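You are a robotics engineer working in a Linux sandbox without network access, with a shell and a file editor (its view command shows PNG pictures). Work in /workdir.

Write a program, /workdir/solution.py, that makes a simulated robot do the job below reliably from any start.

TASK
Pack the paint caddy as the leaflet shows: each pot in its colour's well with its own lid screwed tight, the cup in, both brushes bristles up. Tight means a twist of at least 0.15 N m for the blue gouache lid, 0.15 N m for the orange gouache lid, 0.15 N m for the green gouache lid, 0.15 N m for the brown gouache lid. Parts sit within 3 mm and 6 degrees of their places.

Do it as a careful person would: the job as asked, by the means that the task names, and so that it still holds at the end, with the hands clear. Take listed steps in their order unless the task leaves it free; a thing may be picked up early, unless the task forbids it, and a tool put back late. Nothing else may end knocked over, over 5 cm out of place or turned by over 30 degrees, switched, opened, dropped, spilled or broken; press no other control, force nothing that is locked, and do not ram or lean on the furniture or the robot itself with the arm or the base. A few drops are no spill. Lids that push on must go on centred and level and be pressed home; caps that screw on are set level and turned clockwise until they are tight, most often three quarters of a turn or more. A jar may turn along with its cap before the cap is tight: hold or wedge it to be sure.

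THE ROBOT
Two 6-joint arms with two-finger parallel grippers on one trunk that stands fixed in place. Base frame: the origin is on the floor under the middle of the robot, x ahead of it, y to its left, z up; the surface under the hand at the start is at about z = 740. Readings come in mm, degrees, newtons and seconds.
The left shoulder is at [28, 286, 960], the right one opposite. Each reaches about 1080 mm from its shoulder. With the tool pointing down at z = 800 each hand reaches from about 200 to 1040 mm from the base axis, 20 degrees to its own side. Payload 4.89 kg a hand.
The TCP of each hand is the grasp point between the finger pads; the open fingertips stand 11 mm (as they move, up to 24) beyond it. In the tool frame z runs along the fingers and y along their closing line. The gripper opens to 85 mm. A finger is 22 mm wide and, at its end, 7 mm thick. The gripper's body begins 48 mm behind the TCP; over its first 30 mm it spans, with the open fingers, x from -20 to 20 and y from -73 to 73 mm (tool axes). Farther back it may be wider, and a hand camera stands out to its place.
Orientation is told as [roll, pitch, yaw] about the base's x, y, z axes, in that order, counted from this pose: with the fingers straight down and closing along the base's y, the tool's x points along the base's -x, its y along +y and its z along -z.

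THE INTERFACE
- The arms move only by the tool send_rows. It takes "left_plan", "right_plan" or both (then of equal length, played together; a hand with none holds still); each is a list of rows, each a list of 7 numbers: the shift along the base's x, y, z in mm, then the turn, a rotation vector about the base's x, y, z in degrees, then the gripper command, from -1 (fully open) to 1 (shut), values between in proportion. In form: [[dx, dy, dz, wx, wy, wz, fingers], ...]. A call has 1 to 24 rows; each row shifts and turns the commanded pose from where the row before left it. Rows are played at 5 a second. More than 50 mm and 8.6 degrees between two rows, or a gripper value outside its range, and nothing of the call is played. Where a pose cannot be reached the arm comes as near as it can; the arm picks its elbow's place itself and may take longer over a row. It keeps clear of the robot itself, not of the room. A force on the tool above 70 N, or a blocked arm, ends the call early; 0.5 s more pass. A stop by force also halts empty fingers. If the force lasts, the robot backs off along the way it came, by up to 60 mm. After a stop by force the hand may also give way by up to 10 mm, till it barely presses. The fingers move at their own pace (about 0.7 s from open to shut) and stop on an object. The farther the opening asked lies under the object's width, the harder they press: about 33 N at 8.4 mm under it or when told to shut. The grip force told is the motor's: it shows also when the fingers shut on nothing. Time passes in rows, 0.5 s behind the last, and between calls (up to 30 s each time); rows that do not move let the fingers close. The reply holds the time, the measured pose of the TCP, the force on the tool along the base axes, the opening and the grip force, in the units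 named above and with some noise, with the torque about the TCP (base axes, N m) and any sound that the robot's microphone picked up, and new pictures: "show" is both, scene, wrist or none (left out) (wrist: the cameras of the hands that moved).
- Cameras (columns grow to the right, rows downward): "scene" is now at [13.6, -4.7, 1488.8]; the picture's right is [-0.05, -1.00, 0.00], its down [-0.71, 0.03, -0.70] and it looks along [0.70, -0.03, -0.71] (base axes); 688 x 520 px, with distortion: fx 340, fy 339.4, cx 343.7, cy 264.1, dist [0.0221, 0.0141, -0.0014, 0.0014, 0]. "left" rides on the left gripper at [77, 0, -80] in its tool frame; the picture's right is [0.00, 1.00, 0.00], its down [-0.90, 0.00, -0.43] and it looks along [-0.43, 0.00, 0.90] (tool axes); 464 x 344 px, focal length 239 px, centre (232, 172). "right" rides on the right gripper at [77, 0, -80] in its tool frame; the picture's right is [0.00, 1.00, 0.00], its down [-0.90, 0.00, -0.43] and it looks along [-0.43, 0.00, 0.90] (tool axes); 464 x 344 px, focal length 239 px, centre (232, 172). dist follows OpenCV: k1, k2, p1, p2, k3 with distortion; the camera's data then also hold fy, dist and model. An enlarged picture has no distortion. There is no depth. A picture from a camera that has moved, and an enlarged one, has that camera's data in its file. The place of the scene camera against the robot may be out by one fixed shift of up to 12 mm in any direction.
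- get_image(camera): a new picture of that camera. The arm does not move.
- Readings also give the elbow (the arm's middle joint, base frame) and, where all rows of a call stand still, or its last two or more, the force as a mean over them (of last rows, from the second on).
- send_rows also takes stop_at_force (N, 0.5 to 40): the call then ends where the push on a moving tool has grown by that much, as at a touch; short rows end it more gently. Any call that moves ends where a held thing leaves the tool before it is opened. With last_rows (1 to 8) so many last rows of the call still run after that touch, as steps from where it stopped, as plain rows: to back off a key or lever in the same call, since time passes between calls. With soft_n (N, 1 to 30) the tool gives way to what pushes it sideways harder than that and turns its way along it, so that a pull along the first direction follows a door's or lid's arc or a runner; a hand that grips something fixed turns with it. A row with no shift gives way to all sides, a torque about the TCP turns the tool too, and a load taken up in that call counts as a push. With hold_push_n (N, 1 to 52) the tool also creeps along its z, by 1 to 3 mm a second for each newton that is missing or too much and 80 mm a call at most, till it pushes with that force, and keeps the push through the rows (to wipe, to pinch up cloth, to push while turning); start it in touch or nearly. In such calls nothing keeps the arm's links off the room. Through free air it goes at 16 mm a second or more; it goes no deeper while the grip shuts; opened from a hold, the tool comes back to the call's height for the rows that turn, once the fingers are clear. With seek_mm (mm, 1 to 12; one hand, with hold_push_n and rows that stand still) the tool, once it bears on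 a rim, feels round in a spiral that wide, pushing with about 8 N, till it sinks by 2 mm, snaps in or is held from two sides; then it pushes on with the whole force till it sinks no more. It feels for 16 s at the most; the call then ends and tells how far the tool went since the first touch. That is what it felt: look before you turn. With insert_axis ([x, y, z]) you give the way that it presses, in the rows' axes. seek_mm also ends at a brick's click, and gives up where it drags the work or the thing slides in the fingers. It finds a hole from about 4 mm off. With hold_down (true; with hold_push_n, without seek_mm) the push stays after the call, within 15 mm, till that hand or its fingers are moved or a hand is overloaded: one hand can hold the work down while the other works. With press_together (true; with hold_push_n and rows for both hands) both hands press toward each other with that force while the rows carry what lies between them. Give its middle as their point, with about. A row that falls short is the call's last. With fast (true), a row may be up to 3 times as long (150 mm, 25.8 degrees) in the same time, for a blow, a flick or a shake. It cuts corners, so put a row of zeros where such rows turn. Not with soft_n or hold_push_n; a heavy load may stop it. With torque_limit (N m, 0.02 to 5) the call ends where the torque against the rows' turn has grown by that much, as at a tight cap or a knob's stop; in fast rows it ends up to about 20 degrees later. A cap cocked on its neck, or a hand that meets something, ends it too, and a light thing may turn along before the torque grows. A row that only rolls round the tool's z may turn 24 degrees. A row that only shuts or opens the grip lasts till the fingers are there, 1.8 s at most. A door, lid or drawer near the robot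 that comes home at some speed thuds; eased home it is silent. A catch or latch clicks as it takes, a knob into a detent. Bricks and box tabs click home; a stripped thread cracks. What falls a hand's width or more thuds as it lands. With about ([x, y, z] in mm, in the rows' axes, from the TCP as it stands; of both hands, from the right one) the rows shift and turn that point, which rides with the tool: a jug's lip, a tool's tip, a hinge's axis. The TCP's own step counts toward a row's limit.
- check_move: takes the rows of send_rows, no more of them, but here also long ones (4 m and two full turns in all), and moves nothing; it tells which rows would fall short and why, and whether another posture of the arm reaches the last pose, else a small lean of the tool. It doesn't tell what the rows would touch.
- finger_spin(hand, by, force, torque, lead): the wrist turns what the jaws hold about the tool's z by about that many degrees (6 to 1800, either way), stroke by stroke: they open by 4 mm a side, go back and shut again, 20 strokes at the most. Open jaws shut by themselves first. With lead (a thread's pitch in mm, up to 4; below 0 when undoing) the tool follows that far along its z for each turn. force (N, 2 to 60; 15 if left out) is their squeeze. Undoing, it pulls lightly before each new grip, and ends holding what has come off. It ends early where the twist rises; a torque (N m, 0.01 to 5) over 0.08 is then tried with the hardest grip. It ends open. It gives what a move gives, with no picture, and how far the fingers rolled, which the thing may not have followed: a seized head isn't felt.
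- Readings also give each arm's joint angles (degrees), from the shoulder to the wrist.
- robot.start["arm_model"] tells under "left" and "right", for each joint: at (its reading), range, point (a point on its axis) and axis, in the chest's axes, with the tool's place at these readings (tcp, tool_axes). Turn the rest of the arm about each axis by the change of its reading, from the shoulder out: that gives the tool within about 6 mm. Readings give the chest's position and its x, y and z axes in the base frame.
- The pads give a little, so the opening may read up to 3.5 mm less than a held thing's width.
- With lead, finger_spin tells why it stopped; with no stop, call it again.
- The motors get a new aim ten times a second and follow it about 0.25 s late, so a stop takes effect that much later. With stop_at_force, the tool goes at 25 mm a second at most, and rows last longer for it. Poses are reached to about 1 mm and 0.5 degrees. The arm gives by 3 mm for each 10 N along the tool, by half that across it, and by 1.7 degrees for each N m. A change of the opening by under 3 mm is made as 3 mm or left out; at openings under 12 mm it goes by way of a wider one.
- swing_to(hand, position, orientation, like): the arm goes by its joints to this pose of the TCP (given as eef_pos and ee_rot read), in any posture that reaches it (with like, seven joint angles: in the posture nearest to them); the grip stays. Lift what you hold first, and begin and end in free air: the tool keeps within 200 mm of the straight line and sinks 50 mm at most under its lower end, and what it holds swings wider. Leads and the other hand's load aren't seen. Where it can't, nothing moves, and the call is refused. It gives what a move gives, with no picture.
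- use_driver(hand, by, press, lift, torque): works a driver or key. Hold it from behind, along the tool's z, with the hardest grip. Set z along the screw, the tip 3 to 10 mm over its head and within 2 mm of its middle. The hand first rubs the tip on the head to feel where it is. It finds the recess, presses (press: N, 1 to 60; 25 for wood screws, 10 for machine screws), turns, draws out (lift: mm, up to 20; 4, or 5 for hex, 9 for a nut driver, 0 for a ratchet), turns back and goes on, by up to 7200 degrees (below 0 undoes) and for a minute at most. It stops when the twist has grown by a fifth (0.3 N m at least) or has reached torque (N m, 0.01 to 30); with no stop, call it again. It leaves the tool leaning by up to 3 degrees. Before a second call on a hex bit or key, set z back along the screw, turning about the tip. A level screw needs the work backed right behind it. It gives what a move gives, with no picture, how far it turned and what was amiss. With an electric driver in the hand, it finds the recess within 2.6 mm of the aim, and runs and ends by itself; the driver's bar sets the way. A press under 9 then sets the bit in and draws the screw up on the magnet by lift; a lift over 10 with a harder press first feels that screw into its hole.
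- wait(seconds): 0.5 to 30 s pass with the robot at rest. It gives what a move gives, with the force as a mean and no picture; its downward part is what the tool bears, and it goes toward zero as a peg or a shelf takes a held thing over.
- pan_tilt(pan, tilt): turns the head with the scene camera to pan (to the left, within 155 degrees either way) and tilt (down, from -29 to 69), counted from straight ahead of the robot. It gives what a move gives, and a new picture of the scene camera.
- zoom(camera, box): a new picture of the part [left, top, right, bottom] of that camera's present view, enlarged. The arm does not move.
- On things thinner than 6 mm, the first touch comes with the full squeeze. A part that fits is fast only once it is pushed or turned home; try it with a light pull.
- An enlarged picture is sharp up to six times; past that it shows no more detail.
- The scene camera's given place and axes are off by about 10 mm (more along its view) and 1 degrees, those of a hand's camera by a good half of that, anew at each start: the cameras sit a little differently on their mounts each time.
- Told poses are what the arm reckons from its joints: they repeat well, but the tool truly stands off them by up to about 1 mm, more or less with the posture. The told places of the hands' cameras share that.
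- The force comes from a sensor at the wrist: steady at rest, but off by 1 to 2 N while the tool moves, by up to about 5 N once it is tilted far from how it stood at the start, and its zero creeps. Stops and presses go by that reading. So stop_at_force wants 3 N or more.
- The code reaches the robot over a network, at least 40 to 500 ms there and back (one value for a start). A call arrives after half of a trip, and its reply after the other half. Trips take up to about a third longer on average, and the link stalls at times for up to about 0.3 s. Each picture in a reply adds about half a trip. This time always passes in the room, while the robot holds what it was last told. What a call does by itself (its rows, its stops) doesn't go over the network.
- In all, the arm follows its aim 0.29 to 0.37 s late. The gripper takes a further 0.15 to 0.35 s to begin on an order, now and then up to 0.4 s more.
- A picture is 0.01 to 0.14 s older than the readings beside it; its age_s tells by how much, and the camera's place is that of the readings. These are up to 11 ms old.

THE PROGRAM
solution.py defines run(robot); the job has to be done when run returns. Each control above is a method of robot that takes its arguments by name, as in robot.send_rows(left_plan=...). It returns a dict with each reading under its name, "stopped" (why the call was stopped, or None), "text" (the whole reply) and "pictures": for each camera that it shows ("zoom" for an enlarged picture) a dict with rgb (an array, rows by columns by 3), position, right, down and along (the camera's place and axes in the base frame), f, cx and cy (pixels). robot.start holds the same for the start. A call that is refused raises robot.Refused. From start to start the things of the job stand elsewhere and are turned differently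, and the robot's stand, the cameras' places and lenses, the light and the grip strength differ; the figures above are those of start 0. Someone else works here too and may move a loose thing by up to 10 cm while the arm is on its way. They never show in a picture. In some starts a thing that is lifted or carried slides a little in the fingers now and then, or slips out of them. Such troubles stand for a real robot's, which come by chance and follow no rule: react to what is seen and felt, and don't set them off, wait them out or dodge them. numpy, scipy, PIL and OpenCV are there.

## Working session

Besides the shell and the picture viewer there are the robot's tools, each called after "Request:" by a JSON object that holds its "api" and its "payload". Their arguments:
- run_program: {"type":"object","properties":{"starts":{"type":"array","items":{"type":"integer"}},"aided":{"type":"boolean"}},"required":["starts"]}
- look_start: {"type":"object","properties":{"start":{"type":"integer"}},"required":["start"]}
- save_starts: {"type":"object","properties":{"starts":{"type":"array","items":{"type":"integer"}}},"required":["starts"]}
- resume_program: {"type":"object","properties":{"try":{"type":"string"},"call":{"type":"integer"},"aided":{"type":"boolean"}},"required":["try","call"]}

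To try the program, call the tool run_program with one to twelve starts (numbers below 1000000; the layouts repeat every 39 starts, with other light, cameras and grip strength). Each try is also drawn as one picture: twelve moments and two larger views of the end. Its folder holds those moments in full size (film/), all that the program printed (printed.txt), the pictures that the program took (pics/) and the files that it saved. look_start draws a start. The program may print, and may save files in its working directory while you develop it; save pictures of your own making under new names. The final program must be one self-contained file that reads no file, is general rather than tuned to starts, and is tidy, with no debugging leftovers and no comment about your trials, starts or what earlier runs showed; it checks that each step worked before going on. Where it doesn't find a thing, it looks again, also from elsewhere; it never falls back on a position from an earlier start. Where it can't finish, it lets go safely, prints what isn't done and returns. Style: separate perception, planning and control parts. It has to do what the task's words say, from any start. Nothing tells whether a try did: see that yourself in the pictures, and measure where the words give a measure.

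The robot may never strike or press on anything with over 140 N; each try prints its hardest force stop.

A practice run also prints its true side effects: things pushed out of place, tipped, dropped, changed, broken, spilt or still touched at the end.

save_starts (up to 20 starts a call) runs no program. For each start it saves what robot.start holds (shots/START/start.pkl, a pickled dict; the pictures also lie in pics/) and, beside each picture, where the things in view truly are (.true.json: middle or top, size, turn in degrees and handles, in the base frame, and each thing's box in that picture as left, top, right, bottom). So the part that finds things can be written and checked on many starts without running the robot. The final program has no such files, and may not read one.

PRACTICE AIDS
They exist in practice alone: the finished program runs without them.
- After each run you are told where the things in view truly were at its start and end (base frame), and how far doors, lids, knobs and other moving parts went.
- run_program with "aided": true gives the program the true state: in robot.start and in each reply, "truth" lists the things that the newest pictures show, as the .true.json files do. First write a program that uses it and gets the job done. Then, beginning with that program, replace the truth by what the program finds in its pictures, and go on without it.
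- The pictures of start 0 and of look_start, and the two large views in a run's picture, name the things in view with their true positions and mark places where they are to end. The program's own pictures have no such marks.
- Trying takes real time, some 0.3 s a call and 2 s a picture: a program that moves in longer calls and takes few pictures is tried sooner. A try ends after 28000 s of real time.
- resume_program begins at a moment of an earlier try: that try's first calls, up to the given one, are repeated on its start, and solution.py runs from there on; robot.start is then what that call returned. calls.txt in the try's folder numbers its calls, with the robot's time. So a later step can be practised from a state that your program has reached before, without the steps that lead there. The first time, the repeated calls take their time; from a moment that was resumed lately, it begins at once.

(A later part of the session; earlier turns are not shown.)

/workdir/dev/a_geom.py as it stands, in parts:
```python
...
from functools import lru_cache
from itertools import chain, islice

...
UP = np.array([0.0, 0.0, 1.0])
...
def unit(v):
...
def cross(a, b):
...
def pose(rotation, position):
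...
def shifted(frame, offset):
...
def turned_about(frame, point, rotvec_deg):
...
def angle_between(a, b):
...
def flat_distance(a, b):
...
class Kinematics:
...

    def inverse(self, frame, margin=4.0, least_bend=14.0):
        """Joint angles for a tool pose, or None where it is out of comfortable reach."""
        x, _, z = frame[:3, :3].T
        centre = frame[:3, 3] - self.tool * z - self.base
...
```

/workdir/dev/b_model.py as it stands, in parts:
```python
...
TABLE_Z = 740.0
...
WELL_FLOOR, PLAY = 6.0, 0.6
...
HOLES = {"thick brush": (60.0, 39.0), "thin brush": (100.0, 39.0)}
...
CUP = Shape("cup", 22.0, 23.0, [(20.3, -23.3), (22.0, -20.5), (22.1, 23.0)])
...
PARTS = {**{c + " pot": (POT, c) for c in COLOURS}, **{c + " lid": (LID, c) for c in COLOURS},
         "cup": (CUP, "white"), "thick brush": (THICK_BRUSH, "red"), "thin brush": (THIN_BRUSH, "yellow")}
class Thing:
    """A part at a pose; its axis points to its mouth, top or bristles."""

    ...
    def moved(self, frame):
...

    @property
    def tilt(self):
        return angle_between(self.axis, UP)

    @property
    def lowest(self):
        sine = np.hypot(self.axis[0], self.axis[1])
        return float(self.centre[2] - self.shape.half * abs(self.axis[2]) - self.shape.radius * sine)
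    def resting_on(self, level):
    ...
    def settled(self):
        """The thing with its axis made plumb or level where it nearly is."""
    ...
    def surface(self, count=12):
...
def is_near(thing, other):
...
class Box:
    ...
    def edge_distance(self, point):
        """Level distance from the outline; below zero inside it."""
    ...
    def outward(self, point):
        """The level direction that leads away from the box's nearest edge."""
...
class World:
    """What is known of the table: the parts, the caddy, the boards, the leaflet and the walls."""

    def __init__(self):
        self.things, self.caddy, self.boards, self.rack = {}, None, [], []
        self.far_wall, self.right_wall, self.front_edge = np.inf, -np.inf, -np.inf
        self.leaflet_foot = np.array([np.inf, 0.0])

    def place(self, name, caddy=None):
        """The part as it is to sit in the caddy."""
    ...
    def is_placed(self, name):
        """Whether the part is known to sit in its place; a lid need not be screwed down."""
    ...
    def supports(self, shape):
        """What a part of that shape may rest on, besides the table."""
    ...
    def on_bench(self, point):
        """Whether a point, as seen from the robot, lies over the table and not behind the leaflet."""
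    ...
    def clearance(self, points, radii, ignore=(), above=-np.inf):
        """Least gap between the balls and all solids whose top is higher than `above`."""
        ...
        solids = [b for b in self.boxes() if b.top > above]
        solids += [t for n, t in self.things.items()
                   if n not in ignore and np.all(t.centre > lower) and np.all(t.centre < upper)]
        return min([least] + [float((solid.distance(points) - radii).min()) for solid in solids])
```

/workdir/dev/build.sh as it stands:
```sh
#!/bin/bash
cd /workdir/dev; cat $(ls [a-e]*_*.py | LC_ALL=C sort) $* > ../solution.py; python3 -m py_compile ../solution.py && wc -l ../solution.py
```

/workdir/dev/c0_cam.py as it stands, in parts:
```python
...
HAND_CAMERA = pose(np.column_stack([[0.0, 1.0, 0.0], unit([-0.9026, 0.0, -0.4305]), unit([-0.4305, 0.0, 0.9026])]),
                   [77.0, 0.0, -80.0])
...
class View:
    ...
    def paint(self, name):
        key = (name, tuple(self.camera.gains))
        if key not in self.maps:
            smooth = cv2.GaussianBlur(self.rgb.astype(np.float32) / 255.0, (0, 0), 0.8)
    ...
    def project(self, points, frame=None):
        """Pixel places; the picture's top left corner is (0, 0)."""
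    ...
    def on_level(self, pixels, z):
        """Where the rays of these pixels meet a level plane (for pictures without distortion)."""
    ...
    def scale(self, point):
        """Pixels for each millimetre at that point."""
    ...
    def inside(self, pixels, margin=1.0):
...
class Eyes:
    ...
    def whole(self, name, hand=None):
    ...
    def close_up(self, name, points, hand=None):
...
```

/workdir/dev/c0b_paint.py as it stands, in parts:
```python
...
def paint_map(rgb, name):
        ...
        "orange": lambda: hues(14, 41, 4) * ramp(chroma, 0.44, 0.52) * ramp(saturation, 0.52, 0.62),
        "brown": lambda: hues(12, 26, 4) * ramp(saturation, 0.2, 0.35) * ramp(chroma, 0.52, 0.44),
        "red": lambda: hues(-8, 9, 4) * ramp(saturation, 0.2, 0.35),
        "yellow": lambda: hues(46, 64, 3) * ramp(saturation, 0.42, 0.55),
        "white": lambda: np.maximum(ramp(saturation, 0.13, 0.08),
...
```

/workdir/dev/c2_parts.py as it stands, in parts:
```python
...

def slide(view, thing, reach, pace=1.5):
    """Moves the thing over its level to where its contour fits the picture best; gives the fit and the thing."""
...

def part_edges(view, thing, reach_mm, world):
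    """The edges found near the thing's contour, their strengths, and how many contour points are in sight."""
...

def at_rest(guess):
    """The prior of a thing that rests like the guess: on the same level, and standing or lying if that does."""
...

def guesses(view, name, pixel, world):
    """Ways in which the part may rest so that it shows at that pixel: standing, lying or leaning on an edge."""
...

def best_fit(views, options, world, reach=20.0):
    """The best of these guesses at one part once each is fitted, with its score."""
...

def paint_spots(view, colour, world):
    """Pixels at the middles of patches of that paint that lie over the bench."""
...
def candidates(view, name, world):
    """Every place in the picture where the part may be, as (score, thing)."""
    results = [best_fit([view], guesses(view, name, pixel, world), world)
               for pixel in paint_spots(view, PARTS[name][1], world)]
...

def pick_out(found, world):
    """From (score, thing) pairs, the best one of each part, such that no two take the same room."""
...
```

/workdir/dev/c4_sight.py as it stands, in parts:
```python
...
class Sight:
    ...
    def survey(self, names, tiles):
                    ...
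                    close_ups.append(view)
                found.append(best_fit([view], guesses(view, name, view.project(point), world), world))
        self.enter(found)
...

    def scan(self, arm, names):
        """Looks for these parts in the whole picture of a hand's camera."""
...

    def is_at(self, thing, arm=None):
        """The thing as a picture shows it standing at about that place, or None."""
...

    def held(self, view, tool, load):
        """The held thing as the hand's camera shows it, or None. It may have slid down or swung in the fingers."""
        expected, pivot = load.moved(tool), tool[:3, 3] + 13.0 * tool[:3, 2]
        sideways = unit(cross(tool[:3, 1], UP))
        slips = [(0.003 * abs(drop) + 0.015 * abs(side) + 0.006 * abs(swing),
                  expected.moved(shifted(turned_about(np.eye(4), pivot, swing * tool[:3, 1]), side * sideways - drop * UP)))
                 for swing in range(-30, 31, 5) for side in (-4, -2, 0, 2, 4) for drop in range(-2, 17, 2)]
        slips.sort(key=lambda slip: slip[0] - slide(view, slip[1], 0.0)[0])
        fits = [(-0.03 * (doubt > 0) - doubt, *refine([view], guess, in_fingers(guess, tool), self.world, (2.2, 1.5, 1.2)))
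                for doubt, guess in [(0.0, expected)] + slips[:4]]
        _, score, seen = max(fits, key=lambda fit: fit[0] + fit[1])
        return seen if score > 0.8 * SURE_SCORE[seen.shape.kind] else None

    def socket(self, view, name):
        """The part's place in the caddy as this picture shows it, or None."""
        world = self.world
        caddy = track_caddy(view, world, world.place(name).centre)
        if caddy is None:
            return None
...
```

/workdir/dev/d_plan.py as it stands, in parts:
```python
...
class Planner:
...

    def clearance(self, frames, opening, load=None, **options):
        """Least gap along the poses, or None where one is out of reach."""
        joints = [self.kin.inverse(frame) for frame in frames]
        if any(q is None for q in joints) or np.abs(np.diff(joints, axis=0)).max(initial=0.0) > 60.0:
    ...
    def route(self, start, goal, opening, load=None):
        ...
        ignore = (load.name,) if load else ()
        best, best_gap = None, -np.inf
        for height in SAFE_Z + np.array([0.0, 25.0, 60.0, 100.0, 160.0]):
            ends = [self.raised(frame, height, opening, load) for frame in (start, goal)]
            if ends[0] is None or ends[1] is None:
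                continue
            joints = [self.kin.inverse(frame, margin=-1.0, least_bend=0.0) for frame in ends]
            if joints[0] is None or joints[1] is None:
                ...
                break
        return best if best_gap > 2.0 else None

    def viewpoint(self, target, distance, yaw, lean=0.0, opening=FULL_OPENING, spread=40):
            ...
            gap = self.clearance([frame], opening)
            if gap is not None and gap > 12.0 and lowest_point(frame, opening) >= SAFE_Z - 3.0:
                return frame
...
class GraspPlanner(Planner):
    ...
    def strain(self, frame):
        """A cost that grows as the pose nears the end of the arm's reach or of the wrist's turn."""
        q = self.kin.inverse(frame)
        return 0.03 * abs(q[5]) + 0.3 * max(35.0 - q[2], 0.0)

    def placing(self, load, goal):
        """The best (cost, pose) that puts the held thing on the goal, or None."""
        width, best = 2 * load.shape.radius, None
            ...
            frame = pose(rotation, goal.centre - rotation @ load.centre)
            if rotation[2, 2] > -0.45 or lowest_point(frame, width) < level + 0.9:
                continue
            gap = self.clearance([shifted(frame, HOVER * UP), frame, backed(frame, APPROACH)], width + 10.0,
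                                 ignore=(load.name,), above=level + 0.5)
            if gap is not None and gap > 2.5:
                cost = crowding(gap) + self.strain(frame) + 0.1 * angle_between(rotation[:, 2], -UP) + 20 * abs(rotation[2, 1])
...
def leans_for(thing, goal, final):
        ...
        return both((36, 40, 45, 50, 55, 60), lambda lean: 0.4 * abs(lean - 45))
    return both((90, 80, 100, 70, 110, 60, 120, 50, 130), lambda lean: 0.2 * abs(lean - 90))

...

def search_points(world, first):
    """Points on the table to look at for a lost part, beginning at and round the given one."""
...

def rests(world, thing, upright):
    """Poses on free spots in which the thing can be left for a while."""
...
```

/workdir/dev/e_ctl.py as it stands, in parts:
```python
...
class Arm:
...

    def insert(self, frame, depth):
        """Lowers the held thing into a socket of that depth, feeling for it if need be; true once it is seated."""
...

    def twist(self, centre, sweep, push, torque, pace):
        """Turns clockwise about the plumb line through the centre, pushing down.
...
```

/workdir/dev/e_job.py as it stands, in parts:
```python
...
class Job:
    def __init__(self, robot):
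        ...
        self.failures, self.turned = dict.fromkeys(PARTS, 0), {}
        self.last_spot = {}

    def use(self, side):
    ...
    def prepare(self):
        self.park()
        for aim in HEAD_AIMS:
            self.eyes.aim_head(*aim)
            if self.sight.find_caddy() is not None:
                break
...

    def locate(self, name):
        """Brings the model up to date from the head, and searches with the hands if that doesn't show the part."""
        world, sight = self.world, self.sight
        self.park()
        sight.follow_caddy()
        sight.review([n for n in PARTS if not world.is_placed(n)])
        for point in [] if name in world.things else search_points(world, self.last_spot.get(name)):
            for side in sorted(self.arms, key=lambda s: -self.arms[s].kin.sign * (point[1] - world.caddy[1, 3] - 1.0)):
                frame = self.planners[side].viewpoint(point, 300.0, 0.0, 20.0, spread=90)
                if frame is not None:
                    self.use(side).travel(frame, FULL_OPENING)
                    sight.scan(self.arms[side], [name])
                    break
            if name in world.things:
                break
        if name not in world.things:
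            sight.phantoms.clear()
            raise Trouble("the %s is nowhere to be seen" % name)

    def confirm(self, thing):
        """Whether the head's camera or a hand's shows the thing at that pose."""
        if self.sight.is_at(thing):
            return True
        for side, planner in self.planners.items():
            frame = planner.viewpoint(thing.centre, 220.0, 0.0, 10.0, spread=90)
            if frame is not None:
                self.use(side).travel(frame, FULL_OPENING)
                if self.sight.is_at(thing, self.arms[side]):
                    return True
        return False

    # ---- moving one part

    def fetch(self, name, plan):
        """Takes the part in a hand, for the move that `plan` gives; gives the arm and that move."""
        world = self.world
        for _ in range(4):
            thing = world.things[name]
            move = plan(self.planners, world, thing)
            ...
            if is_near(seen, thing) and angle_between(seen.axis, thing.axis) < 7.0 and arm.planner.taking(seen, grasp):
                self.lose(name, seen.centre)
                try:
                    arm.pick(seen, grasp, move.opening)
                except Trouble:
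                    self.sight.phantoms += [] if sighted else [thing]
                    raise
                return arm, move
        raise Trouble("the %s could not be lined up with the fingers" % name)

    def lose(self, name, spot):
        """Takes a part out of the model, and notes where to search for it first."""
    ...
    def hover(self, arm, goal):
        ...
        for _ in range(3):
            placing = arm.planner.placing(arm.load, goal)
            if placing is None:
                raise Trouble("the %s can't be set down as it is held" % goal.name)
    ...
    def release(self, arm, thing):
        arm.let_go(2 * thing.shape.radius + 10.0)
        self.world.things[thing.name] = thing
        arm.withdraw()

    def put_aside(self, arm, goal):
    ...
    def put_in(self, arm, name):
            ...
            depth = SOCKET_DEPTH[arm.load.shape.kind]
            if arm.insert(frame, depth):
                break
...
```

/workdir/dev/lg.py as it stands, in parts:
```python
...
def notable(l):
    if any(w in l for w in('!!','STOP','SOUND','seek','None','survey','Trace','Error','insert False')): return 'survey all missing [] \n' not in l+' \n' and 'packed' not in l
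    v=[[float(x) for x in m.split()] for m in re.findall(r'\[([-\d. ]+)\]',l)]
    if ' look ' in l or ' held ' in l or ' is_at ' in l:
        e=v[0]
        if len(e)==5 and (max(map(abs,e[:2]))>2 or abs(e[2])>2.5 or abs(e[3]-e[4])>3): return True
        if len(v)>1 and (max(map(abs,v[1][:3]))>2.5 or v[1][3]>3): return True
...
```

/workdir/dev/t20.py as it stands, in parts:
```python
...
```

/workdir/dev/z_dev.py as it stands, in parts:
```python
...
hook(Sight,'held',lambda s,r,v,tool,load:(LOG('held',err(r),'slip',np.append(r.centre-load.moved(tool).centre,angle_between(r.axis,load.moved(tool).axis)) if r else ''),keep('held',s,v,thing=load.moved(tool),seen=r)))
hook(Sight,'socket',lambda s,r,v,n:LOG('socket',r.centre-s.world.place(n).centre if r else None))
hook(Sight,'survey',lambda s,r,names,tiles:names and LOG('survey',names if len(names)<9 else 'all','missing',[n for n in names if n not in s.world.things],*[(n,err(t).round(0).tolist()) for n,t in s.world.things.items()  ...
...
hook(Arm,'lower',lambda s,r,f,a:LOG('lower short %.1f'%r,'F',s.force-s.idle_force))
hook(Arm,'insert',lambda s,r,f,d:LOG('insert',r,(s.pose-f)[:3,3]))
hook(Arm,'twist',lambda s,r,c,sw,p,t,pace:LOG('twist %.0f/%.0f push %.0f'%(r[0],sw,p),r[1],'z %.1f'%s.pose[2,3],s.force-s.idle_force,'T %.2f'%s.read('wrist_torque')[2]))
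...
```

```bash
cd /workdir/dev; cat > ed.py <<'E'
def sub(f,a,b,n=1):
    s=open(f).read(); assert a in s,(f,a); open(f,'w').write(s.replace(a,b) if n==0 else s.replace(a,b,n))
def cut(f,a,z,b):
    s=open(f).read(); i=s.index(a); j=s.index(z,i) if z else len(s); open(f,'w').write(s[:i]+b+s[j:])
E
python3 - <<'E'
from ed import *
sub('c0b_paint.py','''hues(-8, 9, 4) * ramp(saturation, 0.2, 0.35),''','''np.maximum(hues(-8, 9, 4) * ramp(saturation, 0.2, 0.35), hues(0, 13, 3) * ramp(saturation, 0.8, 0.86)),''')
sub('c0b_paint.py','''hues(46, 64, 3) * ramp(saturation, 0.42, 0.55),''','''np.maximum(hues(46, 64, 3) * ramp(saturation, 0.42, 0.55),
                                     hues(35, 50, 3) * ramp(saturation, 0.78, 0.86) * ramp(value, 0.9, 0.8)),''')
cut('c2_parts.py','def slide(','def part_edges','''def fit_at(view, thing, shifts, pace=1.5):
    """How well the thing's contour fits the picture when it is shifted by each of these pixel offsets."""
    lines = Contour(view, thing, 40)
    at = lambda image, mm: sample(image, (lines.pixels + mm * lines.scale * lines.normals)[:, None] + shifts)
    paint = view.paint(thing.colour)
    contrast = np.linalg.norm(at(view.tone, pace) - at(view.tone, -pace), axis=-1)
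    painted = at(paint, -2.5) * (1.0 - at(paint, 2.5) * lines.outer[:, None])
    floor = 0.5 if thing.shape is CUP else 0.15
    return (contrast / (contrast + 0.06) * (floor + (1.0 - floor) * painted)).mean(0)


def lattice(reach, pace, dimensions):
    steps = np.arange(-reach, reach + 0.1, pace)
    return np.stack(np.meshgrid(*[steps] * dimensions, indexing="ij"), -1).reshape(-1, dimensions)


def slide(view, thing, reach, pace=1.5):
    """Moves the thing over its level to where its contour fits the picture best; gives the fit and the thing."""
    shifts = lattice(reach, pace, 2) * view.scale(thing.centre)
    fit = fit_at(view, thing, shifts, pace)
    best = int(np.argmax(fit))
    centre = view.on_level(view.project(thing.centre) + shifts[best], thing.centre[2])
    return float(fit[best]), Thing(thing.name, centre, thing.axis)


''')
cut('c2_parts.py','def at_rest(','def guesses(','''def at_rest(guess, slant=10.0):
    """The prior of a thing that rests like the guess: on the same level, and standing or lying if that does."""
    standing, lying = abs(guess.axis[2]) > 0.995, abs(guess.axis[2]) < 0.05
    stiffness = np.array([standing, standing, lying]) * 600.0
    height = guess.centre[2]
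    if standing or lying:
        return lambda t: np.append(t.axis * stiffness, (t.centre[2] - height) / 0.2)
    return lambda t: np.append((t.axis - guess.axis) / slant, (t.lowest - guess.lowest) / 0.3)


def in_fingers(guess, tool):
    """The prior of a thing that is held: about midway between the pads, and like the guess but for its height."""
    sideways = unit(cross(tool[:3, 1], UP))
    return lambda t: np.array([(t.centre - tool[:3, 3]) @ tool[:3, 1], t.axis @ tool[:3, 1] / 0.01,
                               (t.centre - guess.centre) @ sideways / 0.35, (t.centre[2] - guess.centre[2]) / 3.0,
                               *(t.axis - guess.axis) / 0.012])


''')
sub('c2_parts.py','''def pick_out(''','''def paint_clouds(views, name, point, world, count=3):
    """Points in space near the given one at which all the pictures show paint that no known part accounts for."""
    shape, colour = PARTS[name]
    pace, heights = 5.0, TABLE_Z + np.arange(6.0, 100.0, 5.0)
    flat = point[:2] + lattice(130.0, pace, 2)
    grid = np.dstack([np.repeat(flat[:, None], len(heights), 1), np.tile(heights, (len(flat), 1))])
    shares = []
    for view in views:
        paint, pixels = view.paint(colour).copy(), view.project(grid)
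        for other in world.things.values():
            if other.name != name and (other.colour == colour or shape is CUP or shape.kind == "brush"):
                hull = cv2.convexHull(np.clip(view.project(other.surface(16)), -2000, 2000).astype(np.int32))
                paint[cv2.fillConvexPoly(np.zeros(paint.shape, np.uint8), hull, 1) > 0] *= 0.25
        paint = cv2.GaussianBlur(paint, (0, 0), (14.0 if shape.kind == "brush" else 9.0) * view.scale(point))
        shares.append(np.where(view.inside(pixels), sample(paint, pixels), 0.0) + 0.04)
    side = int(round(np.sqrt(len(flat))))
    cloud = (np.prod(shares, axis=0) ** (1 / len(views))).reshape(side, side, -1)
    peaks = np.flatnonzero((cloud == ndimage.maximum_filter(cloud, (9, 9, 15))) & (cloud > 0.13))
    points = grid.reshape(-1, 3)[peaks[np.argsort(-cloud.ravel()[peaks])]]
    return [p for p in points if world.on_bench(p)][:count]


def directions(count):
    """Evenly spread unit vectors, with straight up and straight down among them."""
    z = np.linspace(1.0, -1.0, count)
    angles = np.arange(count) * np.pi * (3.0 - np.sqrt(5.0))
    return np.column_stack([np.sqrt(1 - z * z) * np.cos(angles), np.sqrt(1 - z * z) * np.sin(angles), z])


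def free_fit(views, name, point, world):
    """The part's pose near that point from pictures taken from several sides, however it rests, with its score."""
    shape, reach, pace = PARTS[name][0], 22.0, 2.0
    plane, offsets = lattice(reach, pace, 2), lattice(16.0, pace, 3)
    side = int(round(np.sqrt(len(plane))))
    cells = [((v.project(point + offsets) - v.project(point)) / v.scale(point) + reach)[None, :, ::-1] / pace + 0.5
             for v in views]
    rough = []
    for axis in directions(700 if shape.kind == "brush" else 220):
        thing = Thing(name, point - shape.profile[[0, -1], 1].mean() * axis, axis)
        fit = sum(sample(fit_at(v, thing, plane * v.scale(point), pace).astype(np.float32).reshape(side, side), cell)[0]
                  for v, cell in zip(views, cells))
        fit[thing.lowest + offsets[:, 2] < TABLE_Z - 6.0] = 0.0
        rough.append((fit.max(), Thing(name, thing.centre + offsets[np.argmax(fit)], axis)))
    starts = []
    for _, thing in sorted(rough, key=lambda pair: -pair[0]):
        if len(starts) < 6 and all(angle_between(thing.axis, t.axis) > 20.0 for t in starts):
            starts.append(thing)
    afloat = lambda t: np.array([min(t.lowest - TABLE_Z, 0.0) / 0.5])
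    fit = lambda t: refine(views, t, afloat, world, (3.5, 2.5, 1.8, 1.2))
    best = max(map(fit, starts), key=lambda pair: pair[0])
    ends = [best, fit(flipped(best[1]))]
    return max(pair[0] for pair in ends), max(ends, key=lambda pair: pair[0] + head_lead(views, pair[1], world))[1]


def head_lead(views, thing, world):
    """How much the pictures speak for the thing's axis as it is, rather than end for end."""
    if thing.shape.kind == "brush":
        return float(np.mean([ferrule_lead(view, thing) for view in views]))
    return 0.05 * thing.axis[2]


def pick_out(''')
cut('c2_parts.py','def best_fit(','def paint_spots','''def best_fit(view, options, world):
    """The best of these guesses at one part once each is fitted, with its score."""
    rough = [thing for _, thing in sorted((slide(view, t, 20.0, 2.0) for t in options), key=lambda pair: -pair[0])]
    lying = [t for t in rough if t.tilt > 85.0][:4]
    results = []
    for thing in [t for t in rough if t.tilt <= 85.0] + lying + [flipped(t) for t in lying[:1]]:
        thing = slide(view, thing, 6.0)[1]
        score, thing = refine([view], thing, at_rest(thing), world)
        if thing.shape.kind == "brush" and thing.tilt > 85.0 and ferrule_lead(view, thing) < 0.0:
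            thing = flipped(thing)
        results.append((score - unlikeliness(thing, world), thing))
    return max(results, key=lambda pair: pair[0], default=(0.0, None))


''')
sub('c2_parts.py','best_fit([view], ','best_fit(view, ',0)
sub('c4_sight.py','found.append(best_fit([view], ','found.append(best_fit(view, ')
cut('c4_sight.py','    def scan(','    def is_at','''    def examine(self, views, name, point):
        """The part as pictures from several sides show it near that point, or None."""
        world = self.world
        found = [free_fit(views, name, cloud, world) for cloud in paint_clouds(views, name, point, world)]
        found = [pair for pair in found if not any(is_near(pair[1], phantom) for phantom in self.phantoms)]
        thing = pick_out(found, world).get(name)
        if thing is None:
            return None
        thing = thing.settled()
        floor = world.caddy[2, 3] + WELL_FLOOR
        levels = [TABLE_Z] + [b.top for b in world.supports(thing.shape) if b.edge_distance(thing.centre) < 5.0]
        level = min(levels + [floor] * (len(levels) > 1), key=lambda z: abs(z - thing.lowest))
        return thing.resting_on(level) if abs(level - thing.lowest) < 2.5 else thing

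    def closer_look(self, arm, thing):
        """The thing as the hand's camera shows it at or near where it is believed to be, or None."""
        world, sure = self.world, SURE_SCORE[thing.shape.kind]
        view = self.eyes.close_up(arm.side, around(thing, 14.0), arm.state)
        guess = slide(view, thing, 8.0)[1]
        score, seen = refine([view], guess, at_rest(guess, 0.03), world)
        if thing.is_plain:
            score, seen = max(candidates(view, thing.name, world) + [(score + 0.1 * (score > sure), seen)],
                              key=lambda pair: pair[0])
        return seen.settled() if score > sure and abs(seen.tilt - thing.tilt) < 8.0 else None

''')
cut('c4_sight.py','    def held(','    def socket(','''    def held(self, view, tool, load):
        """The held thing as the hand's camera shows it, or None. It may have slid down or swung in the fingers."""
        expected, pivot = load.moved(tool), tool[:3, 3] + 13.0 * tool[:3, 2]
        sideways, drops = unit(cross(tool[:3, 1], UP)), np.arange(-3.0, 3.1, 1.5)[:, None] * UP
        slips = []
        for swing, side, drop in product(range(-42, 43, 6), range(-15, 16, 3), range(-14, 22, 7)):
            guess = expected.moved(shifted(turned_about(np.eye(4), pivot, swing * tool[:3, 1]), side * sideways - drop * UP))
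            fit = fit_at(view, guess, view.project(guess.centre + drops) - view.project(guess.centre))
            doubt = 0.035 * (np.sqrt(abs(side)) + np.sqrt(abs(swing) / 2.0)) + 0.002 * abs(drop)
            slips.append((fit.max() - doubt / 2, doubt, Thing(guess.name, guess.centre + drops[np.argmax(fit)], guess.axis)))
        slips.sort(key=lambda slip: -slip[0])
        slid = next(slip for slip in slips if slip[1] < 0.05)
        fits = [(doubt, *refine([view], guess, in_fingers(guess, tool), self.world, (2.2, 1.5, 1.2)))
                for _, doubt, guess in [(0.0, 0.0, expected), slid] + slips[:6]]
        _, score, seen = max(fits, key=lambda fit: fit[1] - fit[0])
        return seen if score > SURE_SCORE[seen.shape.kind] else None

''')
sub('a_geom.py','chain, islice','chain, islice, product')
sub('b_model.py','''    @property
    def lowest(self):''','''    @property
    def is_plain(self):
        """Whether it rests as such a part mostly does: a brush lying, anything else upright."""
        return abs(self.tilt - 90.0 * (self.shape.kind == "brush")) < 3.0

    @property
    def lowest(self):''')
# planning slack
sub('d_plan.py','''    def clearance(self, frames, opening, load=None, **options):
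        """Least gap along the poses, or None where one is out of reach."""
        joints = [self.kin.inverse(frame) for frame in frames]''','''    def clearance(self, frames, opening, load=None, slack=0.0, **options):
        """Least gap along the poses, or None where one is out of reach; slack (0 to 1) uses up the joints' margins."""
        joints = [self.kin.inverse(frame, slack) for frame in frames]''')
sub('a_geom.py','''    def inverse(self, frame, margin=4.0, least_bend=14.0):
        """Joint angles for a tool pose, or None where it is out of comfortable reach."""
''','''    def inverse(self, frame, slack=0.0):
        """Joint angles for a tool pose, or None out of reach; with slack 1, no margin is kept to the reach's end."""
        margin, least_bend = 4.0 - 5.0 * slack, 14.0 * (1.0 - slack)
''')
sub('d_plan.py','self.kin.inverse(frame, margin=-1.0, least_bend=0.0)','self.kin.inverse(frame, 1.0)')
sub('d_plan.py','''        q = self.kin.inverse(frame)
        return 0.03''','''        q = self.kin.inverse(frame, 1.0)
        return 0.03''')
sub('d_plan.py','''    def placing(self, load, goal):
        """The best (cost, pose) that puts the held thing on the goal, or None."""''','''    def placing(self, load, goal, slack=0.0):
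        """The best (cost, pose) that puts the held thing on the goal, or None; slack narrows the margins."""''')
sub('d_plan.py','''if rotation[2, 2] > -0.45 or lowest_point(frame, width) < level + 0.9:''','''if rotation[2, 2] > 0.15 * slack - 0.45 or lowest_point(frame, width) < level + 0.9 - 5.0 * slack:''')
sub('d_plan.py','''ignore=(load.name,), above=level + 0.5)
            if gap is not None and gap > 2.5:''','''slack=slack, ignore=(load.name,), above=level + 0.5)
            if gap is not None and gap > 2.5 - 3.0 * slack:''')
sub('d_plan.py','''        return best if best_gap > 2.0 else None''','''        return best if best_gap > least else None''')
sub('d_plan.py','''        best, best_gap = None, -np.inf
''','''        best, best_gap = None, -np.inf
        own = [self.clearance([frame], opening, load, 1.0, ignore=ignore) for frame in (start, goal)]
        least = min([2.0] + [gap - 0.5 for gap, frame in zip(own, (start, goal))
                             if gap is not None and lowest_point(frame, opening, load) > SAFE_Z - 30.0])
''')
sub('d_plan.py','50, 130), lambda','50, 130, 137, 144, 150), lambda')
sub('d_plan.py','''def search_points(''','''def viewpoints(planners, point, distance=230.0):
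    """Two (side, pose) pairs from which hand cameras see the point from well apart, and aside from the head's view."""
    options = [(side, p.viewpoint(point, distance, yaw, lean, spread=0))
               for side, p in planners.items() for yaw in range(-180, 180, 30) for lean in (0.0, 20.0)]
    options = [(side, frame, frame[:3, :3] @ HAND_CAMERA[:3, 2]) for side, frame in options if frame is not None]
    head = unit(point - HEAD)

    def worth(pair):
        (side, _, first), (other, _, second) = pair
        apart = [min(angle_between(a, b), 60.0) for a, b in ((first, second), (first, head), (second, head))]
        return 2.0 * apart[0] + 0.5 * sum(apart[1:]) + 8.0 * (side == other) - 40.0 * max(first[2], second[2], -0.8)

    return [option[:2] for option in max(combinations(options, 2), key=worth, default=())]


def search_points(''')
sub('d_plan.py','''PARK = ''','''HEAD = np.array([15.0, 0.0, 1490.0])
PARK = ''')
sub('a_geom.py','chain, islice','chain, combinations, islice')
# control
cut('e_ctl.py','    def insert(','    def twist','''    def insert(self, frame, depth, feel_round):
        """Lowers the held thing into a socket of that depth, and presses it in if it binds; true once it is seated."""
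        short, shape = self.lower(frame, depth + 14.0), self.load.shape
        press = dict(hold_push_n=9.0, insert_axis=[0.0, 0.0, -1.0])
        for options in [press] * 2 + [dict(press, seek_mm=3.0)] * feel_round:
            if SEATED < short < depth + 6.0 and self.holds(shape):
                self.play([[0.0] * 6] * 10, **options)
                short = float(self.pose[2, 3] - frame[2, 3])
        self.unload()
        return 1.0 - OVERTRAVEL < short < max(SEATED, 0.4 * depth) and self.holds(shape)

''')
cut('e_job.py','    def locate(','    def confirm','''    def locate(self, name):
        """Brings the model up to date from the head. A part that was lost or rests oddly is looked at from all sides."""
        world, sight = self.world, self.sight
        self.park()
        sight.follow_caddy()
        known = world.things.get(name)
        sight.review([n for n in PARTS if not world.is_placed(n)])
        thing = world.things.get(name)
        if thing and (thing is known and world.is_placed(name) or thing.is_plain and name not in self.last_spot):
            return
        world.things.pop(name, None)
        hints = [spot for spot in (thing and thing.centre, self.last_spot.get(name)) if spot is not None]
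        for point in search_points(world, hints):
            seen = self.look_round(name, point)
            if seen is not None and flat_distance(seen.centre, point) > 60.0:
                seen = self.look_round(name, seen.centre)
            if seen is not None:
                world.things[name] = seen
                self.last_spot.pop(name, None)
                return
        sight.phantoms.clear()
        if thing is None:
            raise Trouble("the %s is nowhere to be seen" % name)
        world.things[name] = thing

    def look_round(self, name, point):
        """The part as the head and a hand, from two more sides, show it near that point; or None."""
        point = np.array([*point[:2], TABLE_Z + 25.0])
        self.park()
        views = [self.eyes.close_up("scene", cube(point, [130.0, 130.0, 30.0]))]
        for side, frame in viewpoints(self.planners, point):
            self.use(side).travel(frame, FULL_OPENING)
            views.append(self.eyes.whole(side, self.arms[side].state))
        return self.sight.examine(views, name, point) if len(views) > 1 else None

''')
cut('d_plan.py','def search_points(','def rests','''def search_points(world, hints):
    """Points on the table to look at for a lost part: the hints, then the rest, from near them outward."""
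    grid = [np.array([x, y, TABLE_Z]) for x in np.arange(world.front_edge + 110.0, world.leaflet_foot[0], 190.0)
            for y in np.arange(world.right_wall + 130.0, 600.0, 200.0)]
    last = hints[-1] if hints else world.caddy[:3, 3]
    return hints + sorted(grid, key=lambda point: flat_distance(point, last))


''')
sub('d_plan.py','''              for height in SAFE''','''              for height in SAFE''') if 0 else None
sub('d_plan.py','''if gap is not None and gap > 12.0 and lowest_point(frame, opening) >= SAFE_Z - 3.0:''','''if gap is not None and gap > 12.0 and lowest_point(frame, opening) >= SAFE_Z - 3.0:''')
sub('e_job.py','''            placing = arm.planner.placing(arm.load, goal)
''','''            placing = arm.planner.placing(arm.load, goal) or arm.planner.placing(arm.load, goal, 0.6)
''')
sub('e_job.py','''        for _ in range(4):
            socket = ''','''        for count in range(4):
            socket = ''')
sub('e_job.py','if arm.insert(frame, depth):','if arm.insert(frame, depth, feel_round=count >= 2):')
sub('e_job.py','''            self.park()
            if not self.confirm(placed):
                self.lose(name, placed.centre)''','''            self.park()
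            self.sight.follow_caddy()
            if not self.confirm(world.things[name]):
                self.lose(name, placed.centre)''')
sub('e_job.py','''        self.world.things[thing.name] = thing
        arm.withdraw()''','''        self.world.things[thing.name] = thing
        self.last_spot.pop(thing.name, None)
        arm.withdraw()''')
sub('b_model.py','''        solids += [t for n, t in self.things.items()
''','''        perhaps = {n: self.place(n) for n in HOLES if n in self.unaccounted}
        solids += [t for n, t in {**perhaps, **self.things}.items()
''')
sub('b_model.py','''        self.leaflet_foot = np.array([np.inf, 0.0])
''','''        self.leaflet_foot = np.array([np.inf, 0.0])
        self.unaccounted = {}
''')
sub('b_model.py','''the leaflet and the walls."""''','''the leaflet and the walls.

    `unaccounted` has, for each part that is lost from sight, the spot where it was last."""''')
sub('e_job.py','''        self.last_spot = {}
''','')
sub('e_job.py','self.last_spot','self.world.unaccounted',0)
sub('e_job.py','''                self.lose(name, seen.centre)
                try:
                    arm.pick(seen, grasp, move.opening)
                except Trouble:
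                    self.sight.phantoms += [] if sighted else [thing]
                    raise
''','''                try:
                    arm.pick(seen, grasp, move.opening)
                except Trouble:
                    self.sight.phantoms += [] if sighted else [thing]
                    self.lose(name, seen.centre)
                    raise
                del world.things[name]
''')
# dev
s=open('z_dev.py').read()
s=s.replace("hook(Arm,'insert',lambda s,r,f,d:","hook(Arm,'insert',lambda s,r,f,d,**k:")
s=s.replace("hook(Sight,'socket'","hook(Sight,'examine',lambda s,r,views,n,p:(LOG('examine',n,err(r)),[keep('examine',s,v,name=n,point=p,thing=r,seen=r) for v in views]))\nhook(Sight,'socket'")
open('z_dev.py','w').write(s)
open('z_drop.py','w').write('''
_travel=Arm.travel; _dropped={}; _rng=[None]
def travel(self,goal,opening=None):
    if _rng[0] is None: _rng[0]=np.random.default_rng(int(abs(TAP.r.start['left_eef_pos'][0])*10+SEED))
    rng=_rng[0]
    if self.load is not None and _dropped.get(self.load.name,0)<1 and self.load.name.split()[-1] in KINDS and rng.random()<CHANCE:
        _dropped[self.load.name]=1
        way=self.planner.route(self.pose,goal,self.opening,self.load)
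        way=way[:max(1,int(len(way)*rng.uniform(0.3,1.15)))]
        f=way[-1]; g=shifted(turned_about(f,f[:3,3],rng.uniform(*SWING)*f[:3,1]),15*UP)
        gap=self.planner.clearance([g],self.opening,self.load,ignore=(self.load.name,))
        self.move(way+([g] if gap and gap>8 else []),step=32.0); LOG('DROP',self.load.name)
        keep_=self.fingers; self.fingers=self.command_for(self.opening+14); self.play([[0.0]*6]*4); self.fingers=keep_; self.play([[0,0,30,0,0,0,self.command_for(self.opening)]]+[[0.0]*6]*4)
        raise Trouble('injected drop')
    return _travel(self,goal,opening)
Arm.travel=travel
SEED,KINDS,CHANCE,SWING=0,('pot','lid','cup','brush'),0.8,(0,60)
''')
E
sed -i "s/' look ' in l or/' look ' in l or ' examine ' in l or/; s/'insert False')/'insert False','DROP','examine')/; s/abs(e\[3\]-e\[4\])>3)/abs(e[3]-e[4])>(6 if 'is_at' in l else 3))/" lg.py
python3 t20.py 015_start11 015_start2 | awk '{print}' | grep -n "orange pot\|brush" | cut -c1-150; ./build.sh z_dev.py z_drop.py
```

```text
3:015_start11 81 orange pot exp-true [ 0.28  0.35 -4.19] seen-true None tilt 0.1 -1.0 0.0 0.8s
11:015_start11 320 thick brush exp-true [ 0.36  0.26 -0.24] seen-true [0.52 0.79 0.17] tilt 0.4 0.7 0.0 0.6s
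12:015_start11 337 thin brush exp-true [-0.36 -0.09 -0.04] seen-true [ 0.09 -0.19  0.38] tilt 0.2 0.4 0.0 0.6s
17:015_start2 127 orange pot exp-true [14.74  1.7  -8.86] seen-true None tilt 0.1 -1.0 25.0 0.7s
18:015_start2 134 orange pot exp-true [17.11  0.89  4.94] seen-true None tilt 0.2 -1.0 11.0 0.7s
19:015_start2 141 orange pot exp-true [17.26  0.43  4.94] seen-true [11.09  0.94 -6.91] tilt 0.2 23.6 2.0 0.7s
20:015_start2 148 orange pot exp-true [17.06  0.15  5.02] seen-true [ 7.49  1.1  -2.7 ] tilt 0.2 13.0 1.0 0.8s
21:015_start2 155 orange pot exp-true [19.28  0.37  4.71] seen-true None tilt 0.2 -1.0 2.0 0.7s
23:015_start2 204 orange pot exp-true [ 0.63 -0.11 -0.1 ] seen-true [ 0.4   0.04 -0.08] tilt 0.4 0.6 1.0 0.7s
29:015_start2 452 thick brush exp-true [1.88 0.14 1.42] seen-true [0.21 0.2  0.09] tilt 0.1 0.6 0.0 0.6s
30:015_start2 488 thin brush exp-true [1.09 0.22 2.52] seen-true [-8.09 -0.    5.18] tilt 89.8 89.4 90.0 0.6s
31:015_start2 521 thin brush exp-true [-0.02 -0.17 -0.25] seen-true [0.12 0.04 0.17] tilt 0.1 0.5 0.0 0.6s
2203 ../solution.py
```

```bash
cd /workdir/dev; cat > t22.py <<'E'
from lib import *
ims=[]
for a in sys.argv[1:]:
    run,n=a.split(':'); s=[s for s in shots(run) if s['n']==int(n)][0]; v=s['view']; e=s['thing']; q=s['T'][e.name]; W=s['world']
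    t=Thing(e.name,q['centre'],e.axis); tool=v.hand.tool
    print(a,refine([v],t,in_fingers(t,tool),W,(2.2,1.5,1.2))[0])
    c=(v.project(t.centre)*2).astype(int); im=draw(v,[t],2,W); p=cv2.resize((v.paint(e.colour)*255).astype(np.uint8),None,fx=2,fy=2)
    sl=np.s_[max(c[1]-200,0):max(c[1]-200,0)+330,c[0]-130:c[0]+130]
    ims.append(np.vstack([im[sl],np.dstack([p[sl]]*3)]))
cv2.imwrite('/tmp/s.png',np.hstack(ims)[...,::-1])
E
python3 t22.py 015_start11:81 015_start2:155 015_start2:148 015_start2:204 015_start2:488
```

```text
015_start11:81 0.35275775143046245
015_start2:155 0.5068867367529428
015_start2:148 0.49262506068691625
015_start2:204 0.4945033300246327
015_start2:488 0.41431074792436534
```

View /tmp/s.png

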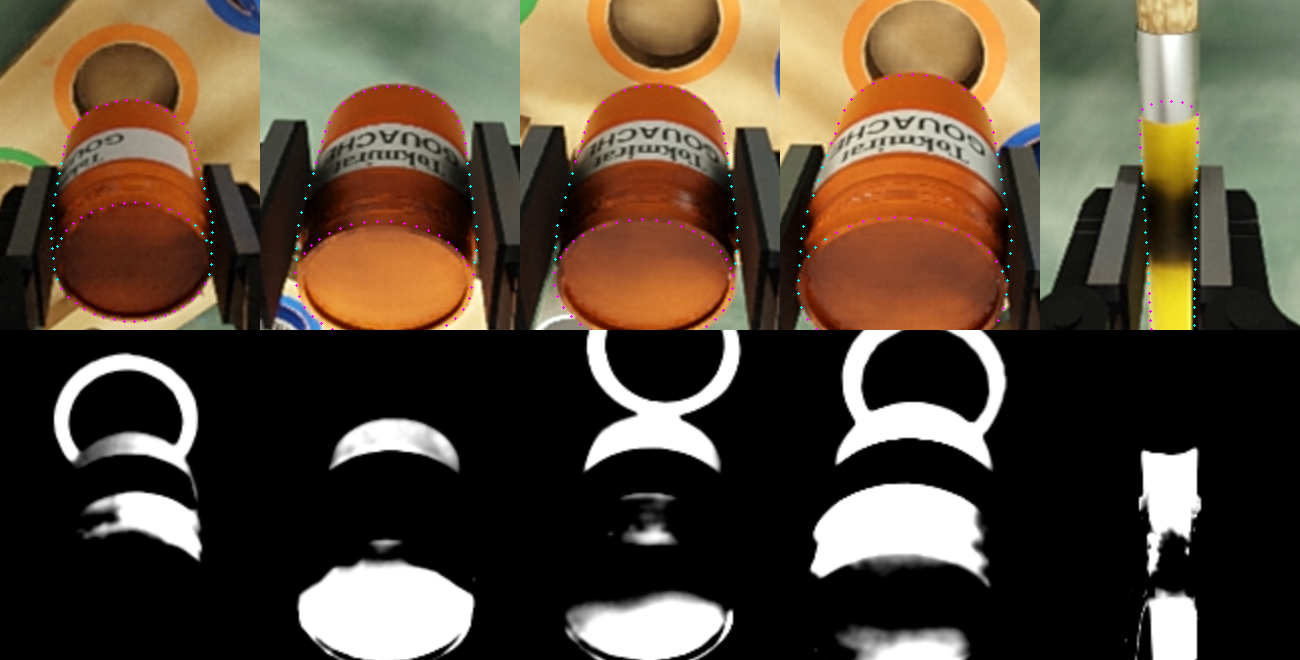

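```bash
cd /workdir/dev; python3 - <<'E'
from ed import *
sub('c0b_paint.py','''        "brown": lambda''','''        "shaded orange": lambda: np.maximum(rules["orange"](), hues(10, 28, 4) * ramp(saturation, 0.66, 0.76)),
        "brown": lambda''')
sub('c0_cam.py','''        key = (name, tuple(self.camera.gains))
''','''        if name == "orange" and self.hand and self.hand.load:
            name = "shaded orange"
        key = (name, tuple(self.camera.gains))
''')
sub('c4_sight.py','doubt = 0.035 * (np.sqrt(abs(side)) + np.sqrt(abs(swing) / 2.0))','doubt = 0.03 * np.sqrt(abs(side) + abs(swing) / 2.0)')
E
python3 t20.py 015_start11 015_start2 015_start5 015_start4 > /tmp/o.txt; python3 - <<'E'
import re
for l in open('/tmp/o.txt'):
    v=re.findall(r'\[([-\d. ]+)\]',l); t=[float(x) for x in l.split('tilt')[1].split()[:3]]
    if len(v)<2 or max(abs(float(x)) for x in v[1].split()[:2])>1.2 or abs(float(v[1].split()[2]))>2.2 or abs(t[1]-t[2])>2.5: print(l[:150].strip())
E
wc -l /tmp/o.txt; ./build.sh z_dev.py z_drop.py
```

```text
015_start11 165 blue lid exp-true [ 0.59  0.25 -0.08] seen-true [ 0.48  0.03 -0.09] tilt 0.3 2.6 0.0 0.8s
015_start11 291 cup exp-true [-1.48  0.4  -0.69] seen-true [-1.23  0.54  0.4 ] tilt 0.2 0.6 0.0 0.5s
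015_start2 127 orange pot exp-true [14.74  1.7  -8.86] seen-true [-2.04  2.53 -4.09] tilt 0.1 44.1 25.0 0.8s
015_start2 134 orange pot exp-true [17.11  0.89  4.94] seen-true [-6.73  1.22 -3.96] tilt 0.2 42.4 11.0 0.8s
015_start2 141 orange pot exp-true [17.26  0.43  4.94] seen-true [ 2.67  0.08 -0.51] tilt 0.2 6.9 2.0 0.8s
015_start2 148 orange pot exp-true [17.06  0.15  5.02] seen-true [ 2.34  0.11 -0.33] tilt 0.2 5.7 1.0 0.8s
015_start2 155 orange pot exp-true [19.28  0.37  4.71] seen-true [ 6.74  0.57 -3.97] tilt 0.2 14.2 2.0 0.8s
015_start2 488 thin brush exp-true [1.09 0.22 2.52] seen-true [-8.09 -0.    5.18] tilt 89.8 89.4 90.0 0.6s
015_start5 361 thin brush exp-true [ 0.48  0.15 -0.22] seen-true [ 1.86 -0.06 -5.45] tilt 89.8 90.1 90.0 0.6s
015_start4 286 cup exp-true [ 0.4   0.21 -0.24] seen-true [ 0.29  0.17 -0.75] tilt 0.0 3.0 0.0 0.6s
57 /tmp/o.txt
2206 ../solution.py
```

Request:
{"api": "run_program", "payload": {"starts": [0,11,8], "aided": true}}

```text
start 0: the program ran to its end; ended at 2684 s after 1192 calls; force stops 0; side effects: none; picture: runs/016_start0/film.png
truly, at the start (base frame, mm): wooden paint caddy middle [773.0, -76.0, 758.0], turned -88.0 degrees; blue gouache pot middle [622.0, 118.0, 765.0], turned 51.0 degrees; orange gouache pot middle [935.0, 47.0, 765.0], turned -99.0 degrees; green gouache pot middle [877.0, 119.0, 777.0], turned 4.0 degrees; brown gouache pot middle [866.0, 230.0, 777.0], turned -20.0 degrees; white brush cup middle [714.0, 274.0, 775.0], turned -91.0 degrees; thick stencil brush middle [863.0, -265.0, 770.0], turned -90.0 degrees; thin stencil brush middle [863.0, -325.0, 768.0], turned -90.0 degrees; blue gouache lid middle [732.0, -306.0, 758.0], turned 126.0 degrees; orange gouache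 lid middle [874.0, -404.0, 758.0], turned 44.0 degrees; green gouache lid middle [575.0, -25.0, 746.0], turned 82.0 degrees; brown gouache lid middle [596.0, -380.0, 746.0], turned -61.0 degrees; paint pot ware board middle [825.0, 210.0, 746.0], turned -90.0 degrees; lid ware board middle [825.0, -360.0, 753.0], turned -90.0 degrees
truly, at the end (base frame, mm): wooden paint caddy middle [768.0, -83.0, 758.0], turned -89.0 degrees; blue gouache pot middle [729.0, -6.0, 771.0], turned -15.0 degrees; orange gouache pot middle [730.0, -84.0, 771.0], turned -38.0 degrees; green gouache pot middle [731.0, -162.0, 771.0], turned -56.0 degrees; brown gouache pot middle [807.0, -4.0, 771.0], turned -175.0 degrees; white brush cup middle [544.0, -83.0, 763.0], turned -30.0 degrees; thick stencil brush middle [808.0, -143.0, 804.0], turned -140.0 degrees; thin stencil brush middle [807.0, -183.0, 804.0], turned -111.0 degrees; blue gouache lid middle [731.0, -5.0, 802.0], turned -69.0 degrees; orange gouache lid middle [730.0, -84.0, 793.0], turned -146.0 degrees; green gouache lid middle [731.0, -162.0, 793.0], turned -142.0 degrees; brown gouache lid middle [807.0, -83.0, 752.0], turned 91.0 degrees
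28 troubles; 1192 2683 !! Not done: brown lid, blue lid, cup clock 2683 calls 1192

start 11: the program ran to its end; ended at 1310 s after 598 calls; force stops 0; side effects: none; picture: runs/016_start11/film.png
truly, at the start (base frame, mm): wooden paint caddy middle [663.0, -65.0, 758.0], turned -91.0 degrees; blue gouache pot middle [518.0, 116.0, 765.0], turned 151.0 degrees; orange gouache pot middle [713.0, 121.0, 777.0], turned -49.0 degrees; green gouache pot middle [782.0, 268.0, 777.0], turned 17.0 degrees; brown gouache pot middle [589.0, 283.0, 777.0], turned 36.0 degrees; white brush cup middle [832.0, 16.0, 762.0], turned 2.0 degrees; thick stencil brush middle [763.0, -265.0, 770.0], turned -90.0 degrees; thin stencil brush middle [763.0, -325.0, 768.0], turned -90.0 degrees; blue gouache lid middle [794.0, -378.0, 758.0], turned 44.0 degrees; orange gouache lid middle [836.0, -136.0, 746.0], turned 97.0 degrees; green gouache lid middle [841.0, -32.0, 746.0], turned 59.0 degrees; brown gouache lid middle [640.0, -575.0, 746.0], turned -4.0 degrees; lid ware board middle [725.0, -360.0, 753.0], turned -90.0 degrees; paint pot ware board middle [725.0, 210.0, 746.0], turned -90.0 degrees
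truly, at the end (base frame, mm): wooden paint caddy middle [664.0, -65.0, 758.0], turned -91.0 degrees; blue gouache pot middle [627.0, 13.0, 771.0], turned 118.0 degrees; orange gouache pot middle [626.0, -64.0, 771.0], turned -91.0 degrees; green gouache pot middle [625.0, -142.0, 771.0], turned -136.0 degrees; brown gouache pot middle [706.0, 12.0, 771.0], turned -16.0 degrees; white brush cup middle [703.0, -67.0, 769.0], turned 91.0 degrees; thick stencil brush middle [702.0, -126.0, 804.0], turned 145.0 degrees; thin stencil brush middle [701.0, -166.0, 804.0], turned -90.0 degrees; blue gouache lid middle [627.0, 13.0, 793.0], turned -19.0 degrees; orange gouache lid middle [626.0, -64.0, 793.0], turned -135.0 degrees; green gouache lid middle [625.0, -142.0, 793.0], turned 58.0 degrees; brown gouache lid middle [706.0, 12.0, 793.0], turned -69.0 degrees
13 troubles;  598 1307 !! The caddy is packed. clock 1307 calls 598

start 8: the program ran to its end; ended at 2662 s after 1161 calls; force stops 0; side effects: pc brush thin is still touched; picture: runs/016_start8/film.png
truly, at the start (base frame, mm): wooden paint caddy middle [836.0, -79.0, 758.0], turned -90.0 degrees; blue gouache pot middle [964.0, -1.0, 765.0], turned -142.0 degrees; orange gouache pot middle [924.0, 253.0, 777.0], turned -45.0 degrees; green gouache pot middle [702.0, -108.0, 765.0], turned -128.0 degrees; brown gouache pot middle [759.0, 138.0, 777.0], turned 71.0 degrees; white brush cup middle [981.0, 157.0, 775.0], turned -143.0 degrees; thick stencil brush middle [913.0, -265.0, 770.0], turned -90.0 degrees; thin stencil brush middle [913.0, -325.0, 768.0], turned -90.0 degrees; blue gouache lid middle [710.0, -338.0, 757.0], turned -89.0 degrees; orange gouache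 lid middle [775.0, -301.0, 758.0], turned -176.0 degrees; green gouache lid middle [564.0, -429.0, 746.0], turned -35.0 degrees; brown gouache lid middle [611.0, -129.0, 746.0], turned -94.0 degrees; paint pot ware board middle [866.0, 232.0, 746.0], turned -94.0 degrees; lid ware board middle [875.0, -360.0, 753.0], turned -90.0 degrees
truly, at the end (base frame, mm): wooden paint caddy middle [839.0, -79.0, 758.0], turned -90.0 degrees; blue gouache pot middle [801.0, -1.0, 771.0], turned -131.0 degrees; orange gouache pot middle [800.0, -77.0, 771.0], turned -119.0 degrees; green gouache pot middle [801.0, -157.0, 771.0], turned -17.0 degrees; brown gouache pot middle [878.0, -1.0, 771.0], turned -72.0 degrees; white brush cup middle [877.0, -80.0, 769.0], turned 175.0 degrees; thick stencil brush middle [877.0, -138.0, 804.0], turned -128.0 degrees; thin stencil brush middle [913.0, -328.0, 787.0], turned -90.0 degrees; blue gouache lid middle [803.0, -2.0, 802.0], turned -52.0 degrees; orange gouache lid middle [800.0, -77.0, 793.0], turned -4.0 degrees; green gouache lid middle [802.0, -158.0, 802.0], turned 127.0 degrees; brown gouache lid middle [878.0, -1.0, 793.0], turned 80.0 degrees; lid ware board middle [875.0, -360.0, 753.0], turned -90.0 degrees; paint caddy leaflet middle [1145.0, -80.0, 873.0], turned -91.0 degrees
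 in travel
    way=way[:max(1,int(len(way)*rng.uniform(0.3,1.15)))]
                       ~~~^^^^^
TypeError: object of type 'NoneType' has no len()

21 troubles;                      ~~~^^^^^
TypeError: object of type 'NoneType' has no len()
 clock 2662 calls 1161
```

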